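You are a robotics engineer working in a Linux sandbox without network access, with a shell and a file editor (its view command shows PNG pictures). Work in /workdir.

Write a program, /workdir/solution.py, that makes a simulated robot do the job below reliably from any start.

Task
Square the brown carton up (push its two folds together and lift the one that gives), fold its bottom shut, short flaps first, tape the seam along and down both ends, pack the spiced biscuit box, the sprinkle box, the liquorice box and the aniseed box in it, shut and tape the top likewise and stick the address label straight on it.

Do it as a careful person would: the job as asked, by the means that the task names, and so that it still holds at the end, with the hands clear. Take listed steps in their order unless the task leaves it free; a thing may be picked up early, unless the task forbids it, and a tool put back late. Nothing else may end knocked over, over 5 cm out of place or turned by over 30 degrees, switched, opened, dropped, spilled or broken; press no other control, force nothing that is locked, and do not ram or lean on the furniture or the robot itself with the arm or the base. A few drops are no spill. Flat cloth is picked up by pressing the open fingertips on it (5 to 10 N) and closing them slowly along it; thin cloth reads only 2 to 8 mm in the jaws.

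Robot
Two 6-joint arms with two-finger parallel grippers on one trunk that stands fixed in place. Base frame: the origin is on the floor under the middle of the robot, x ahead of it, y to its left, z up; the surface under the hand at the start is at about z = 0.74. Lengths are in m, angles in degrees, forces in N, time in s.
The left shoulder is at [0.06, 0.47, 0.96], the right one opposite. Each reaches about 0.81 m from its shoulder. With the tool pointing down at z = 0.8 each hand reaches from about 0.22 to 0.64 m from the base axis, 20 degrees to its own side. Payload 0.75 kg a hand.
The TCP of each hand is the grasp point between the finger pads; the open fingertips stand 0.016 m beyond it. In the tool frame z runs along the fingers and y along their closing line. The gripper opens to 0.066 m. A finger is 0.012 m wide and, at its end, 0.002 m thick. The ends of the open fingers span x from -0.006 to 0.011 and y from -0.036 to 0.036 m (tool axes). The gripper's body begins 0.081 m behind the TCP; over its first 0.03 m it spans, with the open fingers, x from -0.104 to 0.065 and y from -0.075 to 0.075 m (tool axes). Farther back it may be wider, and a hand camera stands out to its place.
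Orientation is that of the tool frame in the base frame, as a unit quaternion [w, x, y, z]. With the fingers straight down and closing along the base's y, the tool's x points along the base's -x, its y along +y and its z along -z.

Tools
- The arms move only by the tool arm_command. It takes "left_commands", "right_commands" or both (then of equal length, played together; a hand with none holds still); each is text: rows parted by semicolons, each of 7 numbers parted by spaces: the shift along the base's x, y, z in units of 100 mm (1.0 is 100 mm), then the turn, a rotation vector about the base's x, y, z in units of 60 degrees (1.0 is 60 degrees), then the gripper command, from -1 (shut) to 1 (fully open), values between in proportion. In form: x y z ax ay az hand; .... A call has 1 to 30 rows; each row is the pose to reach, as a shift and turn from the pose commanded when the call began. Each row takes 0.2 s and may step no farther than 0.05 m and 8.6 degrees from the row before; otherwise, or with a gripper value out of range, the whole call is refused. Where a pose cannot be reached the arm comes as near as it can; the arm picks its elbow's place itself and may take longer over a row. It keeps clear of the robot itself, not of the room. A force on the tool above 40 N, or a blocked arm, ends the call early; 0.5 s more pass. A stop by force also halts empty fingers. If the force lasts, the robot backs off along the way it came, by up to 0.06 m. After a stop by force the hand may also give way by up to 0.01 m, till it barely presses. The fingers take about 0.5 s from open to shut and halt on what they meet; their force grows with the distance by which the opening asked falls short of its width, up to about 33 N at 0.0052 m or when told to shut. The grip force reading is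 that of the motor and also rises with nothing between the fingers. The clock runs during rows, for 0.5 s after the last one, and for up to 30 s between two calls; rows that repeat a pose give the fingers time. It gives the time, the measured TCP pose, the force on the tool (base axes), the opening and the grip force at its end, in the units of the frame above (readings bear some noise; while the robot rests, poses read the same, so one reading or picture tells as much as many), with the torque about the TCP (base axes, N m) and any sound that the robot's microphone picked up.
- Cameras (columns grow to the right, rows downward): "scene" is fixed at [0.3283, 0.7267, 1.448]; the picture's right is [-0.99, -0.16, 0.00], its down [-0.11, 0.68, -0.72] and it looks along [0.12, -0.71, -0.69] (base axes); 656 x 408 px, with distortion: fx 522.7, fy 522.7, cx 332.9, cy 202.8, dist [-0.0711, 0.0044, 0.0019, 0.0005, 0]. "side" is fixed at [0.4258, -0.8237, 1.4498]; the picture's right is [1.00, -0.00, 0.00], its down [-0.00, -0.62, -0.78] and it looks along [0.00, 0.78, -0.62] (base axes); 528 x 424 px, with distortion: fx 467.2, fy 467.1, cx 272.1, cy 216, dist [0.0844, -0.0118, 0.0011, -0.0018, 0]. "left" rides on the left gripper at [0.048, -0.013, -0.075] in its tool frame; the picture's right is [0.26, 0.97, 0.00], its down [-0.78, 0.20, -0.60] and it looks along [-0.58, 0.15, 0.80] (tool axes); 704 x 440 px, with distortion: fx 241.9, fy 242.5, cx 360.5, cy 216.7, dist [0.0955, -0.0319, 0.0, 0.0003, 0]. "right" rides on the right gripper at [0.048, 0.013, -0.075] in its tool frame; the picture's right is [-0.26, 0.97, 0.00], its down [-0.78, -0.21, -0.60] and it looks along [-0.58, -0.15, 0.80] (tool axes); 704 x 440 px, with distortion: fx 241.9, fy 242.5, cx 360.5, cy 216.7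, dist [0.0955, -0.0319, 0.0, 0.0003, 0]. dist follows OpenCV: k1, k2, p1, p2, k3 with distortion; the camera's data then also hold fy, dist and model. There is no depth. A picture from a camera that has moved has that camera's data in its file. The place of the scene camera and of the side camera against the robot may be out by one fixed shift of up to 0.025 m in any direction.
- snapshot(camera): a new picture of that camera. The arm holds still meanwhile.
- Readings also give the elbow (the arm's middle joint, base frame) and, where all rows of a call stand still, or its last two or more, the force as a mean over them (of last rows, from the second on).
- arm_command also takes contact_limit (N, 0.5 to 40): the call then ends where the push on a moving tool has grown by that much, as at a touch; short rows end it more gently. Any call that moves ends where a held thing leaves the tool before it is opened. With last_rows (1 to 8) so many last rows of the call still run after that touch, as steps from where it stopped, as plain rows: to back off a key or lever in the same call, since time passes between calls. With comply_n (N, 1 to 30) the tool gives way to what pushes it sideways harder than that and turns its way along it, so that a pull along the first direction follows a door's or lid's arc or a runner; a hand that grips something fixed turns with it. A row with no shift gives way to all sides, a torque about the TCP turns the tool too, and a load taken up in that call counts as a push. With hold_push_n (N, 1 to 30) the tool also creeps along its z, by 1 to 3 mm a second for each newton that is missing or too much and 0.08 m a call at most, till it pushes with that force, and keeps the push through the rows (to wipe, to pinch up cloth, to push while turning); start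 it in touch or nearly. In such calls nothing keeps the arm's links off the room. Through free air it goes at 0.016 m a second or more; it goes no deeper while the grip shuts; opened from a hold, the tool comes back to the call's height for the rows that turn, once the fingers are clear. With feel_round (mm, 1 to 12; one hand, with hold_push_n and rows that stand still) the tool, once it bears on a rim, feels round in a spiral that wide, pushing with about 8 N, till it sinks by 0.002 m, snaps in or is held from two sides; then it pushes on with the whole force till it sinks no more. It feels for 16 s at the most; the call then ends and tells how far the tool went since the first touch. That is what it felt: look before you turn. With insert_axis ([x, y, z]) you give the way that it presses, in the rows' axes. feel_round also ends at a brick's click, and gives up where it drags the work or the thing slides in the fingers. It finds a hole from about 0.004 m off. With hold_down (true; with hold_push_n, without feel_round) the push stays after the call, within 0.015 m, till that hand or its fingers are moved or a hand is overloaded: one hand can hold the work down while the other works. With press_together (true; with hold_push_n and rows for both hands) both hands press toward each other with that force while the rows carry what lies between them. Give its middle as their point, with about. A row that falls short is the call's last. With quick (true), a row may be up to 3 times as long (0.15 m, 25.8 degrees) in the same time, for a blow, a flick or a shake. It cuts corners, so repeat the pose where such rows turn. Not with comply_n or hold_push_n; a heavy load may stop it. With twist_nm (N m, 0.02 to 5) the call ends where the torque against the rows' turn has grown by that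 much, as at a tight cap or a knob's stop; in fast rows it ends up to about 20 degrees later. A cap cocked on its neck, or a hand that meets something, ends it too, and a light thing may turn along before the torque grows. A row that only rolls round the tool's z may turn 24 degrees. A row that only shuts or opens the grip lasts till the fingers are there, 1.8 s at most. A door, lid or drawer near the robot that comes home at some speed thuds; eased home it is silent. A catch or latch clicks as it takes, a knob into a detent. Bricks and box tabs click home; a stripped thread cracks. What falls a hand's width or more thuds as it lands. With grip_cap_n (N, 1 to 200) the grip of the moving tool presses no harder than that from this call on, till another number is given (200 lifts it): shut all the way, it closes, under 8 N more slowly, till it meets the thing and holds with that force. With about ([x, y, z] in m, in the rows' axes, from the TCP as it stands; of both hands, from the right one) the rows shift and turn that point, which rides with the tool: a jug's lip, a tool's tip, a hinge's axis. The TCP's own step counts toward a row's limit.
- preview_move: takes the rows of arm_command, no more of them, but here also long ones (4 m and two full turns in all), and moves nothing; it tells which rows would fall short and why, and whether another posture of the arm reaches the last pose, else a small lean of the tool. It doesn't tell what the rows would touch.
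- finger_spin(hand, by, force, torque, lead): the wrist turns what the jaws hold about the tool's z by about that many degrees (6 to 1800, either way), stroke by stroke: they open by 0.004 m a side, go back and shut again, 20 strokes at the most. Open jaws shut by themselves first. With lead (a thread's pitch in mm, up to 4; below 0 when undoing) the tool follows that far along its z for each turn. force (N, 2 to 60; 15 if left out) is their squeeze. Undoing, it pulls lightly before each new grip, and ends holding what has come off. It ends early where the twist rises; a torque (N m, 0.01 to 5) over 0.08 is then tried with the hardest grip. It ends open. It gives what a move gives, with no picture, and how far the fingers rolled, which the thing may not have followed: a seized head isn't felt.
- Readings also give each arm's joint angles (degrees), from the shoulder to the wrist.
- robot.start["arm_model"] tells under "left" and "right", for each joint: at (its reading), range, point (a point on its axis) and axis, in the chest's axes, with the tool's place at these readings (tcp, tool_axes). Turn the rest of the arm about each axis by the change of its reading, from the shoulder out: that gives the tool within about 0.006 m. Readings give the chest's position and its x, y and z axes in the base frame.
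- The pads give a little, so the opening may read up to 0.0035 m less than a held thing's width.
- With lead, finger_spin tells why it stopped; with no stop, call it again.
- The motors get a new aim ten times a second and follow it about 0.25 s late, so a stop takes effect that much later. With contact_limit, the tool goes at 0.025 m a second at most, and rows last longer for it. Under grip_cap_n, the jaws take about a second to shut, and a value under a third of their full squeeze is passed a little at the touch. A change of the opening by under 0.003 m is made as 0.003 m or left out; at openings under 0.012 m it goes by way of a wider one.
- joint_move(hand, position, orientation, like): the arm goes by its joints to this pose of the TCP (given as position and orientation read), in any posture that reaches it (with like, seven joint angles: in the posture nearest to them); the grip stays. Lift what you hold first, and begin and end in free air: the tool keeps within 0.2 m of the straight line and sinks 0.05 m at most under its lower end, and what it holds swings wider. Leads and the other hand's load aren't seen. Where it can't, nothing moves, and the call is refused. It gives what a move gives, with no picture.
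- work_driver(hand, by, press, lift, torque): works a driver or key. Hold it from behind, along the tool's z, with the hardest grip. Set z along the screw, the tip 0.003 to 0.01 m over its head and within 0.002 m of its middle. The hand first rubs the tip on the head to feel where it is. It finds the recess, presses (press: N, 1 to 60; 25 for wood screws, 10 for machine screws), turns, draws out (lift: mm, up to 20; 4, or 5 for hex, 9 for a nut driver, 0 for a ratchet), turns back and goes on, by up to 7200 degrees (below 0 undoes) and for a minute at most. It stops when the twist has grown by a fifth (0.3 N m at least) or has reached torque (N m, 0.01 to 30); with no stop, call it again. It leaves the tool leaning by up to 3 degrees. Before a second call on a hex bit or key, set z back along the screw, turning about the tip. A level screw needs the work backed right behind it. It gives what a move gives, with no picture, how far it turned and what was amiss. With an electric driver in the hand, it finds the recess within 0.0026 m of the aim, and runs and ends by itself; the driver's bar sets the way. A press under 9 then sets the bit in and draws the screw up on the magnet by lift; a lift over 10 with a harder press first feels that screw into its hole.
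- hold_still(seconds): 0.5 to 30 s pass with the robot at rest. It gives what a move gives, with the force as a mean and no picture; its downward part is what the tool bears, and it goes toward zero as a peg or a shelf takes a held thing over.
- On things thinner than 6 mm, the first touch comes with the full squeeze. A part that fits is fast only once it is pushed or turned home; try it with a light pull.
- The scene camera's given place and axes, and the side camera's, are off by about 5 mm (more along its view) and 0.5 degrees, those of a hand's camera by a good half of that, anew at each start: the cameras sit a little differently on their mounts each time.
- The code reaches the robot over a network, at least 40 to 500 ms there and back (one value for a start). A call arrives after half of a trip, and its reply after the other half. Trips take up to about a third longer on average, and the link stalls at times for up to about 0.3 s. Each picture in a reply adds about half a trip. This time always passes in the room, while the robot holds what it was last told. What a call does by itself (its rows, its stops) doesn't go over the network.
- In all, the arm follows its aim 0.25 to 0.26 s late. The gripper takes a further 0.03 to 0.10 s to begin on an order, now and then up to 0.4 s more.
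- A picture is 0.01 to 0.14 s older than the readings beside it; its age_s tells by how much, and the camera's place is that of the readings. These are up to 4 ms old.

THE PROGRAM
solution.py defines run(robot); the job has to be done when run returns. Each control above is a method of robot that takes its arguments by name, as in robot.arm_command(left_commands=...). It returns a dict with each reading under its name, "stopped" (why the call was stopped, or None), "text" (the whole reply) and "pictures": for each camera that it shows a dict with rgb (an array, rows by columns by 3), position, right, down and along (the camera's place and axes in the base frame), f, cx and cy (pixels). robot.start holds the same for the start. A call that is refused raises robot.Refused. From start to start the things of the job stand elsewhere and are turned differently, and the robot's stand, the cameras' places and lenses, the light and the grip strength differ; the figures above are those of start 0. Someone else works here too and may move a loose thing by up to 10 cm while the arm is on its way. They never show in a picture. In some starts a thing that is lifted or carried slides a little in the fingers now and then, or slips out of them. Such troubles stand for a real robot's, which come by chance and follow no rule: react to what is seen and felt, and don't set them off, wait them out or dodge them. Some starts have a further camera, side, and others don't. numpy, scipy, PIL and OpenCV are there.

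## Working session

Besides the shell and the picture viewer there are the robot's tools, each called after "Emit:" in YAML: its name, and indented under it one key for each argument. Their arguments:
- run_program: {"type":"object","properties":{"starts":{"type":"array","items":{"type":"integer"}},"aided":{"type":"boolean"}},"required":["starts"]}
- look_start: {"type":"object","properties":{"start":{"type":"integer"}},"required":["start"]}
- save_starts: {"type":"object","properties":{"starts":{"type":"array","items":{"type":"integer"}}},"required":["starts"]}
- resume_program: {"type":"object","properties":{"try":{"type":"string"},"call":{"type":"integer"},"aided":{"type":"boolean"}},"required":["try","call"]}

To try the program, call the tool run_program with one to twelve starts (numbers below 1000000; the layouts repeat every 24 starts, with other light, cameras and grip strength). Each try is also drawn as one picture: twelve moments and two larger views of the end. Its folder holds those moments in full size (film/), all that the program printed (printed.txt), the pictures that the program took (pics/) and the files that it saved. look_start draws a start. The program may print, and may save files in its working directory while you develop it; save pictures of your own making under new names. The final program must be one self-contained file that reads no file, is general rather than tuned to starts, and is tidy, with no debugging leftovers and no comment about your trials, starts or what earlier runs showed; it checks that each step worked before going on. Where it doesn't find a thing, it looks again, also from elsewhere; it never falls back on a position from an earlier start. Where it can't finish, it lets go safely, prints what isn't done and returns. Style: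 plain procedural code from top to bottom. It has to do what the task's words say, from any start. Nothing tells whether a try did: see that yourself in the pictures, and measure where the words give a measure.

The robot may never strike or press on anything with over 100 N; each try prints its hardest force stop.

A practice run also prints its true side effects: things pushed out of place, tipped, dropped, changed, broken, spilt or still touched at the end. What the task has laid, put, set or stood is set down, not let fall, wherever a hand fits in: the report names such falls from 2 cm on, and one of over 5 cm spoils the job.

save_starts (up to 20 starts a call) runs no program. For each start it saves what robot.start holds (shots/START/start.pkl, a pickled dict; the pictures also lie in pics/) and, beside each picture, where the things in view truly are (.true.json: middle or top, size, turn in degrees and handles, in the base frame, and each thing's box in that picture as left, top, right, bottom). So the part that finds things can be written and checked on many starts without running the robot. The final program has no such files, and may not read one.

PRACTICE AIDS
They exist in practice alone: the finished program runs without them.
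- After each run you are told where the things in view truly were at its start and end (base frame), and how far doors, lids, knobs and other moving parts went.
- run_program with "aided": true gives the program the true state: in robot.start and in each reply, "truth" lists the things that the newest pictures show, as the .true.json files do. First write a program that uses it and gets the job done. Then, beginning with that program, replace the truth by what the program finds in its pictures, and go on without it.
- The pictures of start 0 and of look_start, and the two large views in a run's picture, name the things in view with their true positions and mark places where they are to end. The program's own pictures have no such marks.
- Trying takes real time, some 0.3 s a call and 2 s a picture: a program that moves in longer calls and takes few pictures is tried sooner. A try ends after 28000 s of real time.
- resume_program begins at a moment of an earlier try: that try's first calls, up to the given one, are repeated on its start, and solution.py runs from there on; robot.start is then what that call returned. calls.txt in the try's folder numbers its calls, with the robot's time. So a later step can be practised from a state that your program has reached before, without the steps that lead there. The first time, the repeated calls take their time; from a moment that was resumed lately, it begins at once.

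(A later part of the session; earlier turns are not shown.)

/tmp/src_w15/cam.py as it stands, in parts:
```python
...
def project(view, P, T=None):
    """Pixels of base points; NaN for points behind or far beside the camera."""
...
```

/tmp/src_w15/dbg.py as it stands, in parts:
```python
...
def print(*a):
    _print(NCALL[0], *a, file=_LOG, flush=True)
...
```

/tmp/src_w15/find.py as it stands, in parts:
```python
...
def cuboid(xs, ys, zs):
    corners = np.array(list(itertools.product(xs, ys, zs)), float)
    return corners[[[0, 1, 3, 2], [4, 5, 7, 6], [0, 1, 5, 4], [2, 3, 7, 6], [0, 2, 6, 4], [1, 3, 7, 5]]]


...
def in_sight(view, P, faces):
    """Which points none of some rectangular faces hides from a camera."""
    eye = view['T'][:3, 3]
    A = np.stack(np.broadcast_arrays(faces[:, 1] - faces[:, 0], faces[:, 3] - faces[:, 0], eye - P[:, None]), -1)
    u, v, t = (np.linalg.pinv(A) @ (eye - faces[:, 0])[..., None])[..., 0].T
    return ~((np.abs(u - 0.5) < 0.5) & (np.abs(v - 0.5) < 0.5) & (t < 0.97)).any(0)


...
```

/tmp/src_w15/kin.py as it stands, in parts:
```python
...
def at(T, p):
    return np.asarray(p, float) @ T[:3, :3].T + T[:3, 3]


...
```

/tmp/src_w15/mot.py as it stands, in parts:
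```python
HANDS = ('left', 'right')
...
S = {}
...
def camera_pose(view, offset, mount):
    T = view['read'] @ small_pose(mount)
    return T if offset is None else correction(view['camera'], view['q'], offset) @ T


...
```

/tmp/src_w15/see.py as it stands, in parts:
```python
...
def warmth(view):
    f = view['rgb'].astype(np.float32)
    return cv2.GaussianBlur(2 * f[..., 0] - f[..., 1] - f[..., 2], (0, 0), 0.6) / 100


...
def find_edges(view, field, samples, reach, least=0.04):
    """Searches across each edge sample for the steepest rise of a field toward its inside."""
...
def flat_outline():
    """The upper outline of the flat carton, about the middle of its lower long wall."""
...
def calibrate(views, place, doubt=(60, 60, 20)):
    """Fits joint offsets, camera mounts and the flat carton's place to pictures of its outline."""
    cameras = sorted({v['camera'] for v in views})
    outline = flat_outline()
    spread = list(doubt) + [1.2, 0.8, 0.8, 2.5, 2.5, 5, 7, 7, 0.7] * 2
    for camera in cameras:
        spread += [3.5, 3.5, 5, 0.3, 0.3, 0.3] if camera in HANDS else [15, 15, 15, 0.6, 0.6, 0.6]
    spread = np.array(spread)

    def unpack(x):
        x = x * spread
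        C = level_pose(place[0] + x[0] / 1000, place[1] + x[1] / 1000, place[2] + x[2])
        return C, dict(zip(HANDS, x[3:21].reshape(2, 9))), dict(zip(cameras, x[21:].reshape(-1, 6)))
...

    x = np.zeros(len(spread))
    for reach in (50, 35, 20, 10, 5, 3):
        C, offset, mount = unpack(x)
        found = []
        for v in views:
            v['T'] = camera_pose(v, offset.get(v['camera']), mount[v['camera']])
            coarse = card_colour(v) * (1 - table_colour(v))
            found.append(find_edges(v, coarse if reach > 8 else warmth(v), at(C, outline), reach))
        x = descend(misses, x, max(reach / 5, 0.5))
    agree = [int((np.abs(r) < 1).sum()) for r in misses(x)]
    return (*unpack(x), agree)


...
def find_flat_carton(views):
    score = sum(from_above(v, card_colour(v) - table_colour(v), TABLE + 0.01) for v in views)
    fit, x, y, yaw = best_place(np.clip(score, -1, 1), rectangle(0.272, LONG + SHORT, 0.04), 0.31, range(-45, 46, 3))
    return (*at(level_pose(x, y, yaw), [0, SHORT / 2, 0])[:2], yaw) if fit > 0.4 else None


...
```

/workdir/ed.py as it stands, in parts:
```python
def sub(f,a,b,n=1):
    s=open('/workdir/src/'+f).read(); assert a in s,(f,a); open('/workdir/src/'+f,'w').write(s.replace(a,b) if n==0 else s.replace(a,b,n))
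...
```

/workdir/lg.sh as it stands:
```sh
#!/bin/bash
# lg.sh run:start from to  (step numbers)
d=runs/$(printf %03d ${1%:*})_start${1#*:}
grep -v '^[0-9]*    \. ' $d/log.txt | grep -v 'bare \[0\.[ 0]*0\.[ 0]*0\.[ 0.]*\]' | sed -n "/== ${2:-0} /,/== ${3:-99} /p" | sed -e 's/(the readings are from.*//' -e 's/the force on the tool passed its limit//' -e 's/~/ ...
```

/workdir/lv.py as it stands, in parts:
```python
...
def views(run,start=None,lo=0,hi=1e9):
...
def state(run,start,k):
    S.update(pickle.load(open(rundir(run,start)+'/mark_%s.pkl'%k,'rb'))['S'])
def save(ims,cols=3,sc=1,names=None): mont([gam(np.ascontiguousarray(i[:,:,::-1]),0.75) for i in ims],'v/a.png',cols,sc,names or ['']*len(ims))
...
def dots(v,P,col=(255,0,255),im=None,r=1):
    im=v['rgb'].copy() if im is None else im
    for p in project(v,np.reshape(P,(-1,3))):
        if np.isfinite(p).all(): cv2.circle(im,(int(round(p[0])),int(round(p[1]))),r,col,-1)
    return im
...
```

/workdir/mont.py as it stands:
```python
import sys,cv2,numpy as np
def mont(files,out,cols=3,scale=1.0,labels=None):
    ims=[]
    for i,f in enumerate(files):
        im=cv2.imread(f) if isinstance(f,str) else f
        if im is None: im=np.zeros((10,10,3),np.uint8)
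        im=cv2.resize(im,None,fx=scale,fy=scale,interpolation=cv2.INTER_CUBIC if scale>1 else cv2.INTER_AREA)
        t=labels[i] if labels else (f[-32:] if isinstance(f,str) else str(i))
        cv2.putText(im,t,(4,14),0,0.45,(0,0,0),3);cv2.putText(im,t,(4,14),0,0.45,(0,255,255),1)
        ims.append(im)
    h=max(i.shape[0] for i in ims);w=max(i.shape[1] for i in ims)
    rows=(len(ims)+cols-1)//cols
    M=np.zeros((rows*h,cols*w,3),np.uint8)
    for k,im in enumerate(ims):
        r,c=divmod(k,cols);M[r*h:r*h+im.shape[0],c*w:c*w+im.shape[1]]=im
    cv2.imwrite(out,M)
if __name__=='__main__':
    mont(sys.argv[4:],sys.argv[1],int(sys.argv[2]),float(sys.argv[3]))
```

```bash
cd /workdir && cat src/watch.py src/flap.py vcal.py
```

```text
TALL, SQUAT = TABLE + RIM + FLAP, TABLE + TOP
STRAIGHT, FOLDED = [0, 0, 0, 0], [90, 90, 90, 90]
STATIONS = {'flat': (0.37, 0.05, 0), 'open': (0.35, -0.095, 0), 'fold': (0.35, -0.1, 16), 'tape top': (0.385, -0.1, 48),
            'label': (0.38, -0.06, 20), 'turn': (0.38, -0.02, 0), 'pack': (0.37, 0.03, 0), 'pack aside': (0.355, 0.08, 8)}


def station(name, level=TABLE):
    return level_pose(*S['stations'][name], level)


def carton_shape(level):
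    """The carton's faces as a function of its numbers: lying if the level is the table's, else upright."""
    return lying_faces if level == TABLE else lambda p: standing_faces(p, level)


def expect(place, angle, upper, lower):
    """Notes a state that the carton may be in at the next look."""
    S['maybe'].insert(0, (place[2, 3], np.array([*place[:2, 3], yaw_of(place), angle, *upper, *lower], float)))


def headroom():
    return max(0.9, *[carton_shape(level)(p)[..., 2].max() + 0.04 for level, p in S['maybe']])


def watch():
    """Looks at the carton from both sides. Gives its place, the angle of its walls and those of its upper flaps."""
    if S.get('watched') != S['read']['time']:
        S['views'] = []
        for ahead, rise in ((0.08, 0.1), (0.0, 0.2)):
            middle = carton_shape(S['maybe'][0][0])(S['maybe'][0][1]).mean((0, 1))
            travel({h: sighting(h, [middle[0] + ahead, middle[1] - 0.34 * m, max(headroom(), 0.96) + rise], middle, 20)
                    for h, m in MIRROR.items()}, headroom(), **{h + '_grip': OPEN for h in HANDS if h not in S['carried']})
            S['views'] += look_round()
            quality, state = carton_state(S['views'])
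            if quality > 0.75:
                break
        if quality < 0.6:
            raise RuntimeError('the carton cannot be made out')
        S['maybe'], S['watched'] = [state], S['read']['time']
    level, p = S['maybe'][0]
    return level_pose(*p[:3], level), p[3], p[4:8]


def carton_state(views):
    """The best fit of the states that the carton may be in, after its quality."""
    best = (0.0, None)
    for all_round in (False, True):
        for level, guess in S['maybe']:
            doubt = [0.02, 0.02, 10, 8, *[12] * 4, *[{TABLE: 12, TALL: 3, SQUAT: 0.1}[level]] * 4]
            p, quality = fit_carton(views, carton_shape(level), guess, doubt, all_round)
            if quality > best[0] + 0.02:
                best = quality, (level, p)
        if best[0] > 0.75:
            break
    return best


def check_place(what, faces):
    """Makes sure that no camera sees the bare table where a thing's faces are thought to be, unless a new look has confirmed them."""
    weights = np.array([np.outer([u, 1 - u], [v, 1 - v]).ravel()[[0, 1, 3, 2]] for u, v, _ in lattice((0, 1), (0, 1), (0, 0), 7)[::7]])
    points = (weights @ faces).reshape(-1, 1, 3) + 0.013 * np.vstack([np.eye(3), -np.eye(3)])
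    bare = [(sample(table_colour(v) * v['clear'], project(v, points)) > 0.5).all(1).mean() for v in look_round()]
    dprint('bare %s' % np.round(bare, 3))
    doubted = S.pop('doubted', 0)
    if max(bare) > 0.04 and np.abs(faces - doubted).max() > 0.008:
        S['doubted'] = faces
        raise RuntimeError('the %s is not where it was' % what)


def check_carton():
    level, p = S['maybe'][-1]
    check_place('carton', carton_shape(level)(p)[::3])


def overlook(spot):
    """The pose from which the nearer hand looks down on a spot."""
    h = 'left' if spot[1] > 0 else 'right'
    out = (spot[:3] - SHOULDER[h]) * [1, 1, 0]
    place = SHOULDER[h] + unit(out) * np.clip(np.linalg.norm(out) - 0.1, 0.3, 0.45)
    return h, sighting(h, [*place[:2], max(1.05, headroom() + 0.08)], spot, 20)


def search(what, find, near):
    """Looks for a thing from over where it was last seen, then from other places as well."""
    views, side = [], 1 if near[1] > 0 else -1
    for x, y in (near[:2], (0.55, 0.2 * side), (0.35, 0.4 * side), (0.5, -0.2 * side)):
        h, T = overlook(np.array([x, y, TABLE]))
        travel({h: T}, headroom(), **{h + '_grip': OPEN})
        views = [v for v in views if v['camera'] in HANDS] + look_round()
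        *found, quality = find(views)
        dprint('search %s %.2f' % (what, quality))
        if quality > 0.68:
            return found
    raise RuntimeError('the %s is not to be seen' % what)


def withdraw():
    """Lets go of what isn't carried and backs out along the fingers, puts back what is carried and takes the hands to rest."""
    for h in HANDS:
        if 'width' in S['carried'].get(h, ()) and not holds(h, S['carried'][h]['width']):
            del S['carried'][h]
        untwist(h)
        if h not in S['carried']:
            go({h: tool(h), h + '_grip': min(opening(h) + 0.015, OPEN), 'rows': 3}, may_stop=True, grip_cap_n=200)
            go({h: within_reach(h, backed(S['aim'][h], 0.04))}, step=0.015, may_stop=True)
    travel({h: REST[h] for h in HANDS if h not in S['carried']}, headroom())
    for put_back in [thing['put back'] for thing in S['carried'].values() if 'put back' in thing]:
        put_back()
    travel(REST, headroom())
    return True


RIM, FLAP, TOP = DEEP / 2, 0.0868, 0.0525
OUT = {h: np.array([0, -m, 0]) for h, m in MIRROR.items()}


def leaning(h, lean):
    """A hand leaning toward its own end of the carton, with its fingers closing across the carton."""
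    a = np.radians(lean)
    return frame(-OUT[h] * np.sin(a) - UP * np.cos(a), x=OUT[h])


def on_short_flap(h, E, angle, across, r, lean, aside=0):
    """Shut fingertips on the outside of the short flap at a hand's own end of the carton E."""
    a, M = np.radians(angle), ry(np.radians(aside)) @ leaning(h, lean)
    p = [across, 0, RIM - CARD] + OUT[h] * (LONG / 2 - r * np.sin(a) + CARD * np.cos(a)) + UP * (r * np.cos(a) + CARD * np.sin(a))
    return E @ pose(p - M @ [np.interp(angle + lean, [85, 95], [-0.003, 0.008]), 0, 0.016], M)


def holding_near_flap(h, E, angle=0):
    hinge = E @ pose([-SHORT / 2 - CARD / 2, 0, RIM], ry(np.radians(angle)))
    return hinge @ pose(0.08 * OUT[h] + (FLAP - 0.014) * UP, leaning(h, 40))


def on_long_flap(h, E, angle, side):
    """Shut fingertips on the outside of the near (side: -1) or far (1) long flap of the carton E."""
    a, M = np.radians(angle), leaning(h, 40)
    p = 0.06 * OUT[h] + [side * (SHORT / 2 - 0.07 * np.sin(a) + CARD * np.cos(a)), 0, RIM + 0.07 * np.cos(a) + CARD * np.sin(a)]
    return E @ pose(p - M @ [0.008, 0, 0.016], M)


def overbend_right_flap(E, angle):
    """While the left hand holds the near flap, the right one bends its short flap so far in that it stays down."""
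    hold, high = holding_near_flap('left', E, angle), E[2, 3] + RIM + FLAP + 0.04
    deep = [on_short_flap('right', E, a, 0, np.interp(a, [90, 150], [0.068, 0.06]), np.interp(a, [60, 175], [25, -12]))
            for a in range(-25, 166, 10)]
    if E[2, 3] == TALL:
        # The open tube folds flat under a push anywhere but beside the held wall.
        first = [on_short_flap('right', E, a, -0.075, 0.068, 25, 20) for a in (*range(-25, 66, 10), 45, 25, 10)]
    else:
        # Long flaps that lean inward would catch the short ones.
        first = [on_long_flap('right', E, a, 1) for a in (55, 0, -22, 0)]
        first[0] = shifted(first[0], 0.06 * UP)
    travel({'left': backed(hold, 0.05), 'right': first[0]}, high, {'left': [hold], 'right': first + deep}, right_grip=SHUT)
    check_carton()
    grasp('left', hold, CARD)
    if E[2, 3] == TALL:
        go(*[{'right': T} for T in first[:-3]], step=0.012)
        dprint('first')
        go(*[{'right': T} for T in first[-3:] + deep[4:-8]], step=0.012)
    else:
        go({'left': holding_near_flap('left', E, -10), 'right': shifted(first[0], -0.03 * UP)}, *[{'right': T} for T in first[1:]], step=0.012)
        dprint('splayed')
        travel({'right': deep[0]}, high, {'right': deep})
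        go(*[{'right': T} for T in deep[:-8]], step=0.012)
    dprint('R90')
    go(*[{'right': T} for T in deep[-8:]], {'right': shifted(deep[-1], E[:3, :3] @ OUT['right'] * 0.012)}, step=0.012, rest=2, contact_limit=28)
    dprint('Rmax')
    go(*[{'right': T} for T in deep[:-12:-1]], {'left': hold}, step=0.015)
    release('left')
    dprint('Rrest')


def fold_the_rest(E, angle):
    """The left hand holds its short flap down until the near long flap lies over it; then the far flap follows."""
    high = E[2, 3] + RIM + FLAP + 0.04
    aside = angle if angle > 15 else -3 if E[2, 3] == TALL else -10
    near = [holding_near_flap('right', E, a) for a in np.linspace(aside, 50, 6)]
    hold = holding_near_flap('right', E, angle)
    short = [on_short_flap('left', E, a, 0.03, np.interp(a, [30, 90], [0.065, 0.05]), np.interp(a, [0, 80], [30, 45]))
             for a in range(-25, 106, 10)]
    travel({'left': short[0], 'right': backed(hold, 0.05)}, high, {'left': short, 'right': near}, left_grip=SHUT)
    check_carton()
    grasp('right', hold, CARD)
    expect(E, 0, [50, 50, 85, 85], STRAIGHT if E[2, 3] == TALL else FOLDED)
    go({'right': near[0], 'turn': 4}, *[{'left': T} for T in short], step=0.01, rest=1)
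    dprint('L')
    for _ in range(4):
        if tool('left')[2, 3] > short[-2][2, 3] and force('left')[2] < 22:
            go(steer({'left': short[-1]}, limit=0.006), rest=1)
            dprint('L')
    go(*[{'right': T} for T in near], turn=4, rest=1)
    dprint('near')
    go({'left': backed(short[-1], 0.07)})
    far = [on_long_flap('left', E, a, 1) for a in range(-45, 96, 10)]
    travel({'left': far[0]}, high, {'left': far})
    go(*[{'left': T} for T in far], step=0.01, rest=1)
    dprint('far')
    go({'right': holding_near_flap('right', E, 20)}, turn=5)
    release('right', gap=0.03)
    last = [on_long_flap('right', E, a, -1) for a in range(5, 96, 10)]
    travel({'right': last[0]}, high, {'right': last}, right_grip=SHUT)
    go(*[{'right': T} for T in last], step=0.01, rest=2)
    dprint('both')
    go(*[{'left': far[k - 1], 'right': last[k - 1]} for k in range(-1, -7, -1)], step=0.015)
    dprint('rest')


def fold_flaps():
    E, shear, flaps = watch()
    if min(flaps[:2]) > 32:
        return True
    if not bring_to('fold' if E[2, 3] == TALL else 'pack', 0.045):
        return False
    if max(flaps[:2]) < 12:
        E = E @ pose([0, -SHORT / 2 * np.sin(np.radians(shear)), 0])
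        overbend_right_flap(E, max(flaps[0], -20))
        expect(E, 0, [flaps[0], flaps[1], flaps[2], 85], STRAIGHT if E[2, 3] == TALL else FOLDED)
        E, _, flaps = watch()
    fold_the_rest(E, np.clip(flaps[0], -20, 50))
    return False
from lv import *
import sys
run,st_=map(int,sys.argv[1:3])
V=views(run,st_,0,35);state(run,st_,1)
print(S['mount'],S['offset'])
level,p=S['maybe'][0];C=level_pose(*p[:3]);ims=[]
for v in V:
    if v['camera'] in ('scene',):
        print(v['n'])
        v['T']=camera_pose(v,None,S['mount'][v['camera']]);im=dots(v,at(C,flat_outline()[:,0]),r=0)
        v['T']=v['read'];im=dots(v,at(C,flat_outline()[:,0]),(0,255,255),im,r=0)
        uv=project(v,C[:3,3][None])[0].astype(int);x0,y0=max(uv[0]-110,0),max(uv[1]-130,0)
        ims.append(cv2.resize(im[y0:y0+220,x0:x0+220],None,fx=3,fy=3,interpolation=cv2.INTER_NEAREST))
save(ims,2,1)
```

```bash
cd /workdir && cat src/cam.py src/mot.py
```

```text
def make_view(pic):
    """A picture with its lens and its place (camera to base)."""
    K = np.array([[pic['f'], 0, pic['cx']], [0, pic.get('fy', pic['f']), pic['cy']], [0, 0, 1.0]])
    u, _, vt = np.linalg.svd(np.column_stack([pic['right'], pic['down'], pic['along']]))
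    dist = np.zeros(5) if pic.get('dist') is None else np.array(pic['dist'], float)
    return {'rgb': np.ascontiguousarray(pic['rgb']), 'K': K, 'dist': dist, 'T': pose(pic['position'], u @ vt)}


def project(view, P, T=None):
    """Pixels of base points; NaN for points behind or far beside the camera."""
    c = at(inv(view['T'] if T is None else T), P)
    z = np.where(c[..., 2] > 0.01, c[..., 2], np.nan)
    x, y = c[..., 0] / z, c[..., 1] / z
    r2 = x * x + y * y
    r2 = np.where(r2 < 3.0, r2, np.nan)
    k1, k2, p1, p2, k3 = view['dist']
    g = 1 + r2 * (k1 + r2 * (k2 + r2 * k3))
    K = view['K']
    return np.stack([K[0, 0] * (x * g + 2 * p1 * x * y + p2 * (r2 + 2 * x * x)) + K[0, 2],
                     K[1, 1] * (y * g + p1 * (r2 + 2 * y * y) + 2 * p2 * x * y) + K[1, 2]], -1)


def rays(view, uv):
    n = cv2.undistortPoints(np.asarray(uv, float).reshape(-1, 1, 2), view['K'], view['dist']).reshape(-1, 2)
    return np.column_stack([n, np.ones(len(n))]) @ view['T'][:3, :3].T


def on_level(view, uv, z):
    d, o = rays(view, uv), view['T'][:3, 3]
    return o + d * ((z - o[2]) / d[:, 2])[:, None]


def sample(img, uv):
    m = np.nan_to_num(uv, nan=-9.0).astype(np.float32)
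    return cv2.remap(img, m[..., 0], m[..., 1], cv2.INTER_LINEAR, borderValue=0)


HANDS = ('left', 'right')
OPEN, SHUT = 0.066, 0.0
STICKING = np.array([0.24, 0.42, 0.38, 0.15, 0.11, 0.28])
SAG = np.array([0.0, 2.2, 1.5, 2.5, 1.65, 0.0])
S = {}


def call(name, **args):
    """One call to the robot; its readings are kept."""
    reply = getattr(S['robot'], name)(**args)
    if 'left_position' in reply:
        S['read'] = reply
    return reply


def read_pose(h):
    return pose(S['read'][h + '_position'], from_quat(S['read'][h + '_orientation']))


def read_joints(h):
    return np.delete(np.array(S['read'][h + '_joint angles']), 2)


def correction(h, q, offset):
    """From where the motors say a hand is to where it is. An offset holds six joint angles and the base's shift."""
    return shifted(fk(h, q + offset[:6]), offset[6:] / 1000) @ inv(fk(h, q))


def tool(h):
    return correction(h, read_joints(h), S['offset'][h]) @ read_pose(h)


def force(h):
    return np.array(S['read'][h + '_ft_force'])


def opening(h):
    return S['read'][h + '_grip_width']


def levers(h, q):
    """How far the TCP rises per radian of each joint."""
    z = fk(h, q)[2, 3]
    return np.array([fk(h, q + d)[2, 3] - z for d in np.eye(6) * 0.1]) / np.radians(0.1)


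def postures(h, T):
    return ik(h, shifted(T, -S['offset'][h][6:] / 1000))


def reached(h, q):
    return shifted(fk(h, q), S['offset'][h][6:] / 1000)


def nearest_joints(h, T, near):
    """The joint angles for a pose that lie nearest to given ones, or None. A straight wrist keeps the roll that it has."""
    q = min(postures(h, T), key=lambda q: np.abs(q - near).sum(), default=None)
    if q is not None and abs(q[4]) < 1:
        roll = near[3] - q[3]
        q[3:] = near[3], q[4] * np.cos(np.radians(roll)), (q[5] - roll + 180) % 360 - 180
    return q


def aim_here(h):
    S['aim'][h], S['q'][h] = tool(h), read_joints(h) + S['offset'][h][:6]


def holding_pose(h):
    """The commanded pose under which a free arm rests where it is."""
    return fk(h, read_joints(h) + SAG * levers(h, read_joints(h)))


def begin(robot):
    S.clear()
    S.update(robot=robot, read=robot.start, aim={}, sent={}, grip={}, q={}, lead={}, offset={}, mount={}, carried={})
    for h in HANDS:
        S['offset'][h], S['grip'][h], S['lead'][h] = np.zeros(9), OPEN, np.zeros(6)
        S['sent'][h] = holding_pose(h)
        aim_here(h)
    S['mount'] = {camera: np.zeros(6) for camera in robot.start['pictures']}


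def with_allowance(h, T):
    """The pose to command so that the soft, sticky joints come to rest at T."""
    q = nearest_joints(h, within_reach(h, T, 0.601), S['q'][h])
    if q is None:
        return inv(correction(h, S['q'][h] - S['offset'][h][:6], S['offset'][h])) @ T
    S['lead'][h] = np.clip(S['lead'][h] + 2 * (q - S['q'][h]), -STICKING, STICKING)
    S['q'][h] = q
    return fk(h, q - S['offset'][h][:6] + S['lead'][h] + SAG * levers(h, q))


def play(rows, **options):
    """Sends rows of (pose, opening) per hand. False if the motion was cut short."""
    count = len(next(iter(rows.values())))
    for first in range(0, count, 30):
        texts, sent = {}, {}
        for h, own in rows.items():
            A = B = S['sent'][h]
            lines = []
            for T, w in own[first:first + 30]:
                T = with_allowance(h, T)
                size = max(np.linalg.norm((T - B)[:3, 3]) / 0.0495, np.linalg.norm(rotvec(T[:3, :3] @ B[:3, :3].T)) / 8.5)
                B = between(B, T, 1 / max(size, 1.0))
                row = (*(10 * (B - A)[:3, 3]), *(rotvec(B[:3, :3] @ A[:3, :3].T) / 60), np.clip(w / 0.033 - 1, -1, 1))
                lines.append(' '.join('%.4f' % v for v in row))
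            texts[h + '_commands'], sent[h] = ';'.join(lines), B
        reply = call('arm_command', **texts, **options)
        cut = bool(reply['stopped']) or 'out of reach' in reply['text'] and max(apart(T, read_pose(h)) for h, T in sent.items()) > 0.035
        for h, own in rows.items():
            S['aim'][h], S['grip'][h] = own[first:first + 30][-1]
            S['sent'][h] = sent[h]
            q = nearest_joints(h, S['aim'][h], read_joints(h))
            S['q'][h] = S['q'][h] if q is None else q
            if cut:
                S['sent'][h] = read_pose(h) if reply['stopped'] else holding_pose(h)
                aim_here(h)
        if cut:
            return False
    return True


def go(*stations, step=0.04, turn=7.5, rest=0, may_stop=False, **options):
    """Moves through stations: dicts of hand -> pose and hand_grip -> opening. False if it was stopped and may be."""
    used = [h for h in HANDS if any(h in s or h + '_grip' in s for s in stations)]
    now = {h: (S['aim'][h], S['grip'][h]) for h in used}
    rows = {h: [] for h in used}
    for s in stations:
        goal = {h: (s.get(h, now[h][0]), s.get(h + '_grip', now[h][1])) for h in used}
        n = s.get('rows', 1)
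        for h in used:
            A, B = now[h][0], goal[h][0]
            n = max(n, np.linalg.norm(B[:3, 3] - A[:3, 3]) / s.get('step', step),
                    np.linalg.norm(rotvec(B[:3, :3] @ A[:3, :3].T)) / s.get('turn', turn))
        n = int(np.ceil(n - 1e-6))
        for h in used:
            rows[h] += [(between(now[h][0], goal[h][0], k / n), goal[h][1]) for k in range(1, n + 1)]
        now = goal
    for h in used:
        rows[h] += [now[h]] * rest
    done = play(rows, **options)
    if not done and not may_stop:
        raise RuntimeError('a move was cut short: %s' % (S['read']['stopped'] or 'out of reach'))
    return done


def leeway(h, q, poses):
    """The least room to the joints' ends and to a straight wrist while an arm follows poses from the angles q."""
    least, A = 30.0, reached(h, q)
    for B in poses:
        for s in (0.25, 0.5, 0.75, 1):
            q, before = nearest_joints(h, between(A, B, s), q), q
            if q is None or np.abs(q - before).max() > 60:
                return -1.0
            least = min(least, (q - JOINT_LO).min(), (JOINT_HI - q).min(), abs(q[4]))
        A = B
    return least


def posture(h, T, ahead=()):
    """The best joint angles for a pose from which further poses are to follow, or None. A wrist that needs no flip is preferred."""
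    return max(postures(h, T), key=lambda q: min(leeway(h, q, [T, *ahead]), 12) + 1.5 * np.sign(q[4]), default=None)


def within_reach(h, T, reach=0.582):
    """The pose, drawn toward the shoulder as far as is needed."""
    wrist = T[:3, 3] - T[:3, 2] * HAND - SHOULDER[h] - S['offset'][h][6:] / 1000
    spare = np.sqrt(max(reach ** 2 - wrist[2] ** 2, 0.01)) / np.linalg.norm(wrist[:2])
    return shifted(T, min(spare - 1, 0) * wrist * [1, 1, 0])


def raised(h, T, height):
    return within_reach(h, shifted(T, max(height - T[2, 3], 0) * UP)) if T[2, 3] < height else T


def lifted(h, q, height):
    """Joint angles with the shoulder raised until the hand is at least at a height."""
    for _ in range(2):
        q = q - np.eye(6)[1] * np.clip(np.degrees((reached(h, q)[2, 3] - height) / min(levers(h, q)[1], -0.1)), 0, 30)
    return q


def swing(ends, height):
    """Stations along which arms go from one set of joint angles to another."""
    n = 1
    for h, (a, b) in ends.items():
        way = [fk(h, lifted(h, a + (b - a) * s, height)) for s in np.linspace(0, 1, 9)]
        n = max(n, np.abs(b - a).max() / 12)
        for A, B in zip(way, way[1:]):
            n = max(n, 8 * np.linalg.norm((B - A)[:3, 3]) / 0.04, 8 * np.linalg.norm(rotvec(B[:3, :3] @ A[:3, :3].T)) / 7.5)
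    return [{'step': 0.05, 'turn': 8.5, **{h: reached(h, lifted(h, a + (b - a) * s, height)) for h, (a, b) in ends.items()}}
            for s in np.linspace(0, 1, int(np.ceil(n)) + 1)[1:]]


def above(h, q, height):
    """The joint angles after a hand has risen to a height: straight up, or by the shoulder where the wrist would balk."""
    up = raised(h, reached(h, q), height)
    if leeway(h, q, [up]) > np.clip(leeway(h, q, [reached(h, q)]) - 1, 0, 10):
        return nearest_joints(h, up, q)
    return np.clip(lifted(h, q, height), JOINT_LO + 2, JOINT_HI - 2)


def route(joints, height):
    """Stations that lift hands to a height and swing them there to over given joint angles."""
    up, ends, flips = {}, {}, []
    for h, q in joints.items():
        a, b = above(h, S['q'][h], height), above(h, q, height)
        up[h], ends[h] = reached(h, a), (a, b)
        if a[4] * b[4] < 0:
            before, after = a + (b - a) * a[4] / (a[4] - b[4]) + np.outer([14, -14], np.eye(6)[4]) * np.sign(a[4])
            flips += swing({h: (a, before)}, height) + swing({h: (before, after)}, height)
            ends[h] = after, b
    return [up, *flips, *swing(ends, height)]


def crowding(h, stations):
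    """By how much an arm and its load come nearer to the larger things on their way than is safe, or than they are at its ends."""
    poses = [S['aim'][h]] + [s[h] for s in stations if h in s]
    load = S['carried'][h]['points'] if h in S['carried'] else np.zeros((0, 3))
    clouds = [np.vstack([arm_points(h, T), at(T, load)]) for A, B in zip(poses, poses[1:]) for T in (A, between(A, B, 0.5), B)]
    gaps = [[distance_to(solid, points).min() for points in clouds] for solid in obstacles()]
    return sum(max(min(0.025, d[0] - 0.005, d[-1] - 0.005) - min(d), 0) for d in gaps)


def travel(goals, height, ahead=None, **last):
    """Takes hands to their goals by way of a height, or of a greater one where that is needed to keep clear."""
    joints = {h: posture(h, T, (ahead or {}).get(h, ())) for h, T in goals.items()}
    if any(q is None for q in joints.values()):
        raise RuntimeError('a place is out of reach')
    routes = []
    for extra in (0, 0.05, 0.1, 0.16, 0.22):
        stations = route(joints, height + extra) + [dict(goals, step=0.025, **last)]
        crowded = sum(crowding(h, stations) for h in goals)
        routes.append((crowded + 0.02 * extra, extra, stations))
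        if not crowded:
            break
    go(*min(routes)[2], rest=1)


def untwist(h):
    """Rolls a straight wrist back and bends it a little, by its joints, since rows can only bend it the way that it is rolled."""
    q = read_joints(h)
    if abs(q[4]) < 7:
        q[3:] = 0, 12, np.clip((q[3] + q[5] + 180) % 360 - 180, -170, 170)
        q = lifted(h, q, tool(h)[2, 3] + 0.005)
        S['sent'][h] = T = fk(h, q)
        x, y, z, w = Rot.from_matrix(T[:3, :3]).as_quat()
        call('joint_move', hand=h, position=T[:3, 3].tolist(), orientation=[w, x, y, z], like=np.insert(q, 2, 0).tolist())
        aim_here(h)


def backed(T, distance):
    return shifted(T, -distance * T[:3, 2])


def grasp(h, T, width):
    """Goes on to a pose with open fingers and shuts them there."""
    go({h + '_grip': 0.05, 'rows': 2}, {h: T}, step=0.015, rest=1)
    settle({h: T})
    go({h + '_grip': SHUT, 'rows': 4})
    dprint('grasp %.1f' % (opening(h) * 1000))
    check_grip(h, width)


def holds(h, width):
    return max(width - 0.005, 0.0005) < opening(h) < width + 0.005


def check_grip(h, width):
    if not holds(h, width):
        raise RuntimeError('the %s hand does not hold what it should' % h)


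def release(h, distance=0.05, gap=0.04):
    go({h + '_grip': gap, 'rows': 3}, {h: backed(S['aim'][h], distance)}, step=0.02)


def settle(goals, tolerance=0.0015, tries=2):
    """Makes up for the sag and friction of the joints, in free air."""
    for _ in range(tries):
        if max(np.linalg.norm((T - tool(h))[:3, 3]) for h, T in goals.items()) < tolerance:
            return
        for h in goals:
            shift, turn = (tool(h) - S['aim'][h])[:3, 3], tool(h)[:3, :3] @ S['aim'][h][:3, :3].T
            if np.linalg.norm(shift) > 0.008 or np.linalg.norm(rotvec(turn)) > 2.5:
                S['sent'][h] = pose(S['sent'][h][:3, 3] + shift, turn @ S['sent'][h][:3, :3])
                aim_here(h)
        go(steer(goals, gain=0.9, limit=0.05), rest=1)


def press_down(h, T, newtons):
    """Sinks a hand toward a pose under the surface until it pushes with a force."""
    for _ in range(10):
        if force(h)[2] > newtons and tool(h)[2, 3] < T[2, 3] + 0.014:
            return
        go(steer({h: T}, limit=0.006), rest=1)


def camera_pose(view, offset, mount):
    T = view['read'] @ small_pose(mount)
    return T if offset is None else correction(view['camera'], view['q'], offset) @ T


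def look(camera):
    view = make_view(call('snapshot', camera=camera)['pictures'][camera])
    view.update(camera=camera, read=view['T'])
    if camera in HANDS:
        view.update(q=read_joints(camera), opening=opening(camera), tool=read_pose(camera))
    view['T'] = camera_pose(view, S['offset'].get(camera), S['mount'][camera])
    return view


def look_round():
    return [look(camera) for camera in S['mount']]


def steer(goals, free=None, gain=0.7, limit=0.004):
    """One step that moves each hand's aim by what it is off its goal; a free direction is left as it is."""
    station = {}
    for h, T in goals.items():
        miss = T[:3, 3] - tool(h)[:3, 3]
        if free is not None:
            miss -= free * (miss @ free)
        turn = np.clip(rotvec(T[:3, :3] @ tool(h)[:3, :3].T) * gain, -700 * limit, 700 * limit)
        A = S['aim'][h]
        station[h] = pose(A[:3, 3] + np.clip(gain * miss, -limit, limit), cv2.Rodrigues(np.radians(turn))[0] @ A[:3, :3])
    return station
```

```bash
cd /workdir && cat lv.py ed.py lt.sh
```

```text
PARTS='kin cam mot see sq stand flap turn tape pack label find watch start'.split()
import sys,glob,json,pickle,os
exec(''.join(open('/workdir/src/%s.py'%p).read() for p in PARTS))
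from dev import gam,draw
from mont import mont
np.set_printoptions(precision=3,suppress=True,linewidth=200)
def dprint(*a): print(*a)
def rundir(run,start=None): return [x for x in sorted(glob.glob('/workdir/runs/%03d_*'%run)) if start is None or x.endswith('start%d'%start)][0]
def views(run,start=None,lo=0,hi=1e9):
    d=rundir(run,start);A=pickle.load(open(d+'/views.pkl','rb'))
    fs=sorted(glob.glob(d+'/pics/*.png'),key=lambda f:int(os.path.basename(f).split('_')[0]))[-len(A):]
    V=[]
    for v,f in zip(A,fs):
        assert f.endswith(v['camera']+'.png')
        if lo<=v['n']<=hi:
            for k in ('colours','clear'): v.pop(k,0)
            v['rgb']=np.ascontiguousarray(cv2.imread(f)[:,:,::-1]);V.append(v)
    return V
def state(run,start,k):
    S.update(pickle.load(open(rundir(run,start)+'/mark_%s.pkl'%k,'rb'))['S'])
def save(ims,cols=3,sc=1,names=None): mont([gam(np.ascontiguousarray(i[:,:,::-1]),0.75) for i in ims],'v/a.png',cols,sc,names or ['']*len(ims))
def gl(TR):
    g=TR['blue tape gun'];c=np.array(g['centre']);d=c-np.array(g['handles'][0])
    return level_pose(c[0],c[1],np.degrees(np.arctan2(d[1],d[0])-np.arctan2(0.0175,0.0935)),0.769)
def dif(A,B,m=360):
    D=inv(B)@A;return '%3.0f %3.0f %5.1f'%(*(D[:2,3]*1000),(np.degrees(np.arctan2(D[1,0],D[0,0]))+m/2)%m-m/2)
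def dots(v,P,col=(255,0,255),im=None,r=1):
    im=v['rgb'].copy() if im is None else im
    for p in project(v,np.reshape(P,(-1,3))):
        if np.isfinite(p).all(): cv2.circle(im,(int(round(p[0])),int(round(p[1]))),r,col,-1)
    return im
def over(v,faces,col=(255,0,255),im=None):
    colours(v);sm=rim_samples(faces);k,_=on_silhouette(v,sm)
    return dots(v,sm[k,0],col,im)
def mm(v): return ' '.join('%.0f' % x for x in np.array(v) * 1000)
def sub(f,a,b,n=1):
    s=open('/workdir/src/'+f).read(); assert a in s,(f,a); open('/workdir/src/'+f,'w').write(s.replace(a,b) if n==0 else s.replace(a,b,n))
def put(f,name,text):
    """replace function name in file f by text"""
    import re
    s=open('/workdir/src/'+f).read(); m=re.search(r'^def %s\(.*?(?=^\S|\Z)'%name,s,re.M|re.S); assert m,name
    tail=s[m.end():]
    open('/workdir/src/'+f,'w').write(s[:m.start()]+(text.strip('\n')+('\n\n\n' if tail else '\n') if text.strip() else '')+tail)
#!/bin/bash
# lt.sh run:start from to : terse log
./lg.sh $1 ${2:-0} ${3:-99} | sed -e 's/ | C\[.*//' -e 's/ | F\[.*//' | cut -c1-${W:-130}
```

```bash
cd /workdir && python3 - <<'E'
from ed import *
sub('see.py',"""            found.append(find_edges(v, coarse if reach > 8 else warmth(v), at(C, outline), reach))""",
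"""            samples = at(C, outline)
            samples[~in_sight(v, samples[:, 0], deck)] = np.nan
            found.append(find_edges(v, coarse if reach > 8 else warmth(v), samples, reach))""")
sub('see.py',"""    outline = flat_outline()
""","""    outline, deck = flat_outline(), cuboid((-0.5, 0.18), (-1, 1), (0.86, 0.86))[-1:]
""")
E
cat > wcal.py <<'E'
from lv import *
import sys,ast
for a in sys.argv[1:]:
    run,st_=map(int,a.split(':'))
    state(run,st_,1);old=dict(S['mount'])
    V=views(run,st_,0,60)
    # views of the survey up to calibration
    k=[i for i,v in enumerate(V) if v['camera']=='scene']
    V=V[:k[1]-(0 if V[0]['camera']=='scene' else [v['camera'] for v in V].index('scene'))]
    for v in V: v['T']=v['read']
    n0=len(old)
    place=find_flat_carton(V[:n0])
    C,off,mount,agree=calibrate(V,place)
    print(a,[v['camera'][0:2] for v in V[:n0]],agree[:n0],min(agree[n0:]),V[[v['camera'] for v in V].index('scene')]['read'][:3,3])
    for c in mount:
        if c not in HANDS: print('   ',c,old[c],mount[c])
E
python3 wcal.py 125:36 125:25 125:27 125:39 125:37 125:38 125:40 125:46 125:47 125:31 125:43 125:45
```

```text
125:36 ['sc', 'ri', 'le', 'si'] [80, 102, 98, 142] 0 [0.172 0.861 1.93 ]
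    scene [10.448  5.621  2.524 -0.359  0.538  0.319] [-0.244  3.756  3.53  -0.285 -0.021  0.121]
    side [ 2.868  8.169 14.798 -0.524  0.209 -0.265] [ 2.987  7.241 15.623 -0.509  0.242 -0.2  ]
125:25 ['sc', 'ri', 'le', 'si'] [171, 173, 171, 195] 93 [0.371 0.777 1.415]
    scene [-8.881  4.114 16.275 -0.406 -0.114 -0.102] [-8.966  4.411 15.934 -0.402 -0.082 -0.089]
    side [ 1.366  2.103 14.078 -0.298 -0.08  -0.141] [ 1.578  2.052 14.088 -0.299 -0.058 -0.109]
125:27 ['sc', 'ri', 'le', 'si'] [187, 140, 122, 216] 89 [0.073 0.726 1.399]
    scene [-7.291  0.901  8.561 -0.217  0.068  0.184] [-8.492  1.018  8.387 -0.213  0.091  0.239]
    side [-3.708  5.11   1.35  -0.276  0.141  0.119] [-4.574  5.727  0.982 -0.267  0.178  0.188]
125:39 ['sc', 'ri', 'le', 'si'] [152, 137, 119, 214] 91 [0.289 0.811 1.419]
    scene [ 2.011  2.688 20.924 -0.301 -0.24  -0.201] [ 2.123  2.72  20.937 -0.311 -0.232 -0.191]
    side [-3.48   0.378 13.855 -0.158 -0.182 -0.231] [-3.444  0.43  13.84  -0.156 -0.165 -0.207]
125:37 ['sc', 'ri', 'le', 'si'] [216, 130, 124, 201] 83 [0.743 0.503 1.565]
    scene [-3.221  2.08  11.539 -0.271  0.024 -0.449] [-3.969  2.487 11.203 -0.274  0.031 -0.422]
    side [ 2.322 -0.071  5.924 -0.256  0.344  0.317] [ 1.854 -0.213  6.126 -0.249  0.337  0.337]
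125:38 ['sc', 'ri', 'le', 'si'] [177, 154, 134, 170] 70 [0.058 1.064 1.652]
    scene [ 0.989  3.11   7.431 -0.404  0.211  0.332] [ 0.473  3.165  7.167 -0.406  0.209  0.354]
    side [ 4.601 -2.601  9.31  -0.096  0.075 -0.377] [ 4.636 -2.515  9.173 -0.108  0.074 -0.348]
125:40 ['sc', 'ri', 'le', 'si'] [145, 136, 143, 135] 63 [ 0.429 -0.581  1.556]
    scene [-2.126  4.884 11.265 -0.289 -0.006  0.111] [-1.538  4.957 11.099 -0.29  -0.015  0.082]
    side [ 2.662  4.029  3.101  0.087  0.081 -0.075] [ 2.58   3.893  3.262  0.094  0.068 -0.089]
125:46 ['sc', 'ri', 'le', 'si'] [148, 124, 109, 214] 79 [0.148 0.776 1.418]
    scene [-4.617 -0.191 15.83  -0.2    0.172  0.325] [-5.568 -0.313 15.723 -0.201  0.166  0.358]
    side [ 5.236  0.638  7.313 -0.049  0.153  0.123] [ 5.644  0.602  7.273 -0.055  0.189  0.163]
125:47 ['sc', 'ri', 'le', 'si'] [200, 125, 116, 210] 47 [ 0.097 -0.759  1.438]
    scene [-2.209 11.229  8.393 -0.622  0.338  0.052] [-1.801 11.516  9.121 -0.598  0.325  0.07 ]
    side [ 1.889  1.718  4.769 -0.279  0.539 -0.294] [ 1.577  1.978  4.664 -0.277  0.551 -0.261]
125:31 ['sc', 'ri', 'le', 'si'] [143, 160, 179, 146] 98 [0.351 0.922 1.645]
    scene [ 5.696  4.479 11.861 -0.239  0.198 -0.227] [ 4.746  4.375 11.67  -0.243  0.2   -0.184]
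    side [-0.815 -3.235  7.492 -0.235 -0.074  0.124] [-1.31  -3.253  7.605 -0.232 -0.08   0.133]
125:43 ['sc', 'ri', 'le', 'si'] [193, 146, 123, 215] 79 [ 0.256 -0.761  1.447]
    scene [ 2.302  9.089  0.927 -0.2    0.42   0.035] [ 2.102  8.963  1.05  -0.2    0.453  0.069]
    side [ 5.427  0.212 15.404 -0.335  0.021 -0.14 ] [ 5.157  0.31  15.38  -0.339  0.022 -0.102]
125:45 ['sc', 'ri', 'le', 'si'] [124, 117, 116, 189] 3 [0.133 0.767 1.428]
    scene [-8.424  4.707  8.785 -0.482 -0.365  0.389] [-8.256  5.026  9.26  -0.464 -0.375  0.365]
    side [-4.166  7.019  5.781 -0.255 -0.287 -0.098] [-4.197  6.941  5.835 -0.255 -0.283 -0.08 ]
```

```bash
cd /workdir && grep -h agree runs/125_start{36,45}/log.txt | cut -c1-200; cat > wcal2.py <<'E'
from lv import *
import sys,ast
ims=[]
for a in sys.argv[1:]:
    run,st_=map(int,a.split(':'))
    state(run,st_,1);old=dict(S['mount'])
    V=views(run,st_,0,60)
    k=[i for i,v in enumerate(V) if v['camera']=='scene']
    V=V[:k[1]]
    for v in V: v['T']=v['read']
    n0=len(old)
    place=find_flat_carton(V[:n0])
    C,off,mount,agree=calibrate(V,place)
    print(a,agree)
    for v in (V[0],V[int(np.argmin(agree))]):
        v['T']=camera_pose(v,off.get(v['camera']),mount[v['camera']])
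        im=dots(v,at(C,flat_outline()[:,0]),r=0)
        if v['camera']=='scene':
            uv=project(v,C[:3,3][None])[0].astype(int);x0,y0=max(uv[0]-140,0),max(uv[1]-110,0)
            im=cv2.resize(im[y0:y0+176,x0:x0+282],(704,440),interpolation=cv2.INTER_NEAREST)
        ims.append(im)
save(ims,2,1)
E
python3 wcal2.py 125:36 125:45
```

```text
26   agree [82, 102, 98, 141, 109, 77, 94, 102, 90, 101, 104, 70, 73, 65, 70, 85, 72, 80] | C[286 -36 742] y-90 t0 w2 L0 R-0~ F0 B0~ F[ 3 -4  0][-6 -4 -3]
26   agree [135, 117, 116, 188, 135, 129, 140, 112, 119, 136, 122, 88, 105, 99, 113, 117, 99, 87] | C[315 9 742] y-99 t0 w2 L0 R-0~ F0 B0 F[ 2 -4  0][2 2 2]
125:36 [80, 102, 98, 142, 109, 84, 94, 102, 90, 102, 104, 70, 73, 64, 70, 85, 72, 80, 0, 23]
125:45 [124, 117, 116, 189, 135, 131, 140, 112, 119, 134, 122, 88, 104, 98, 113, 117, 99, 87, 5, 3]
```

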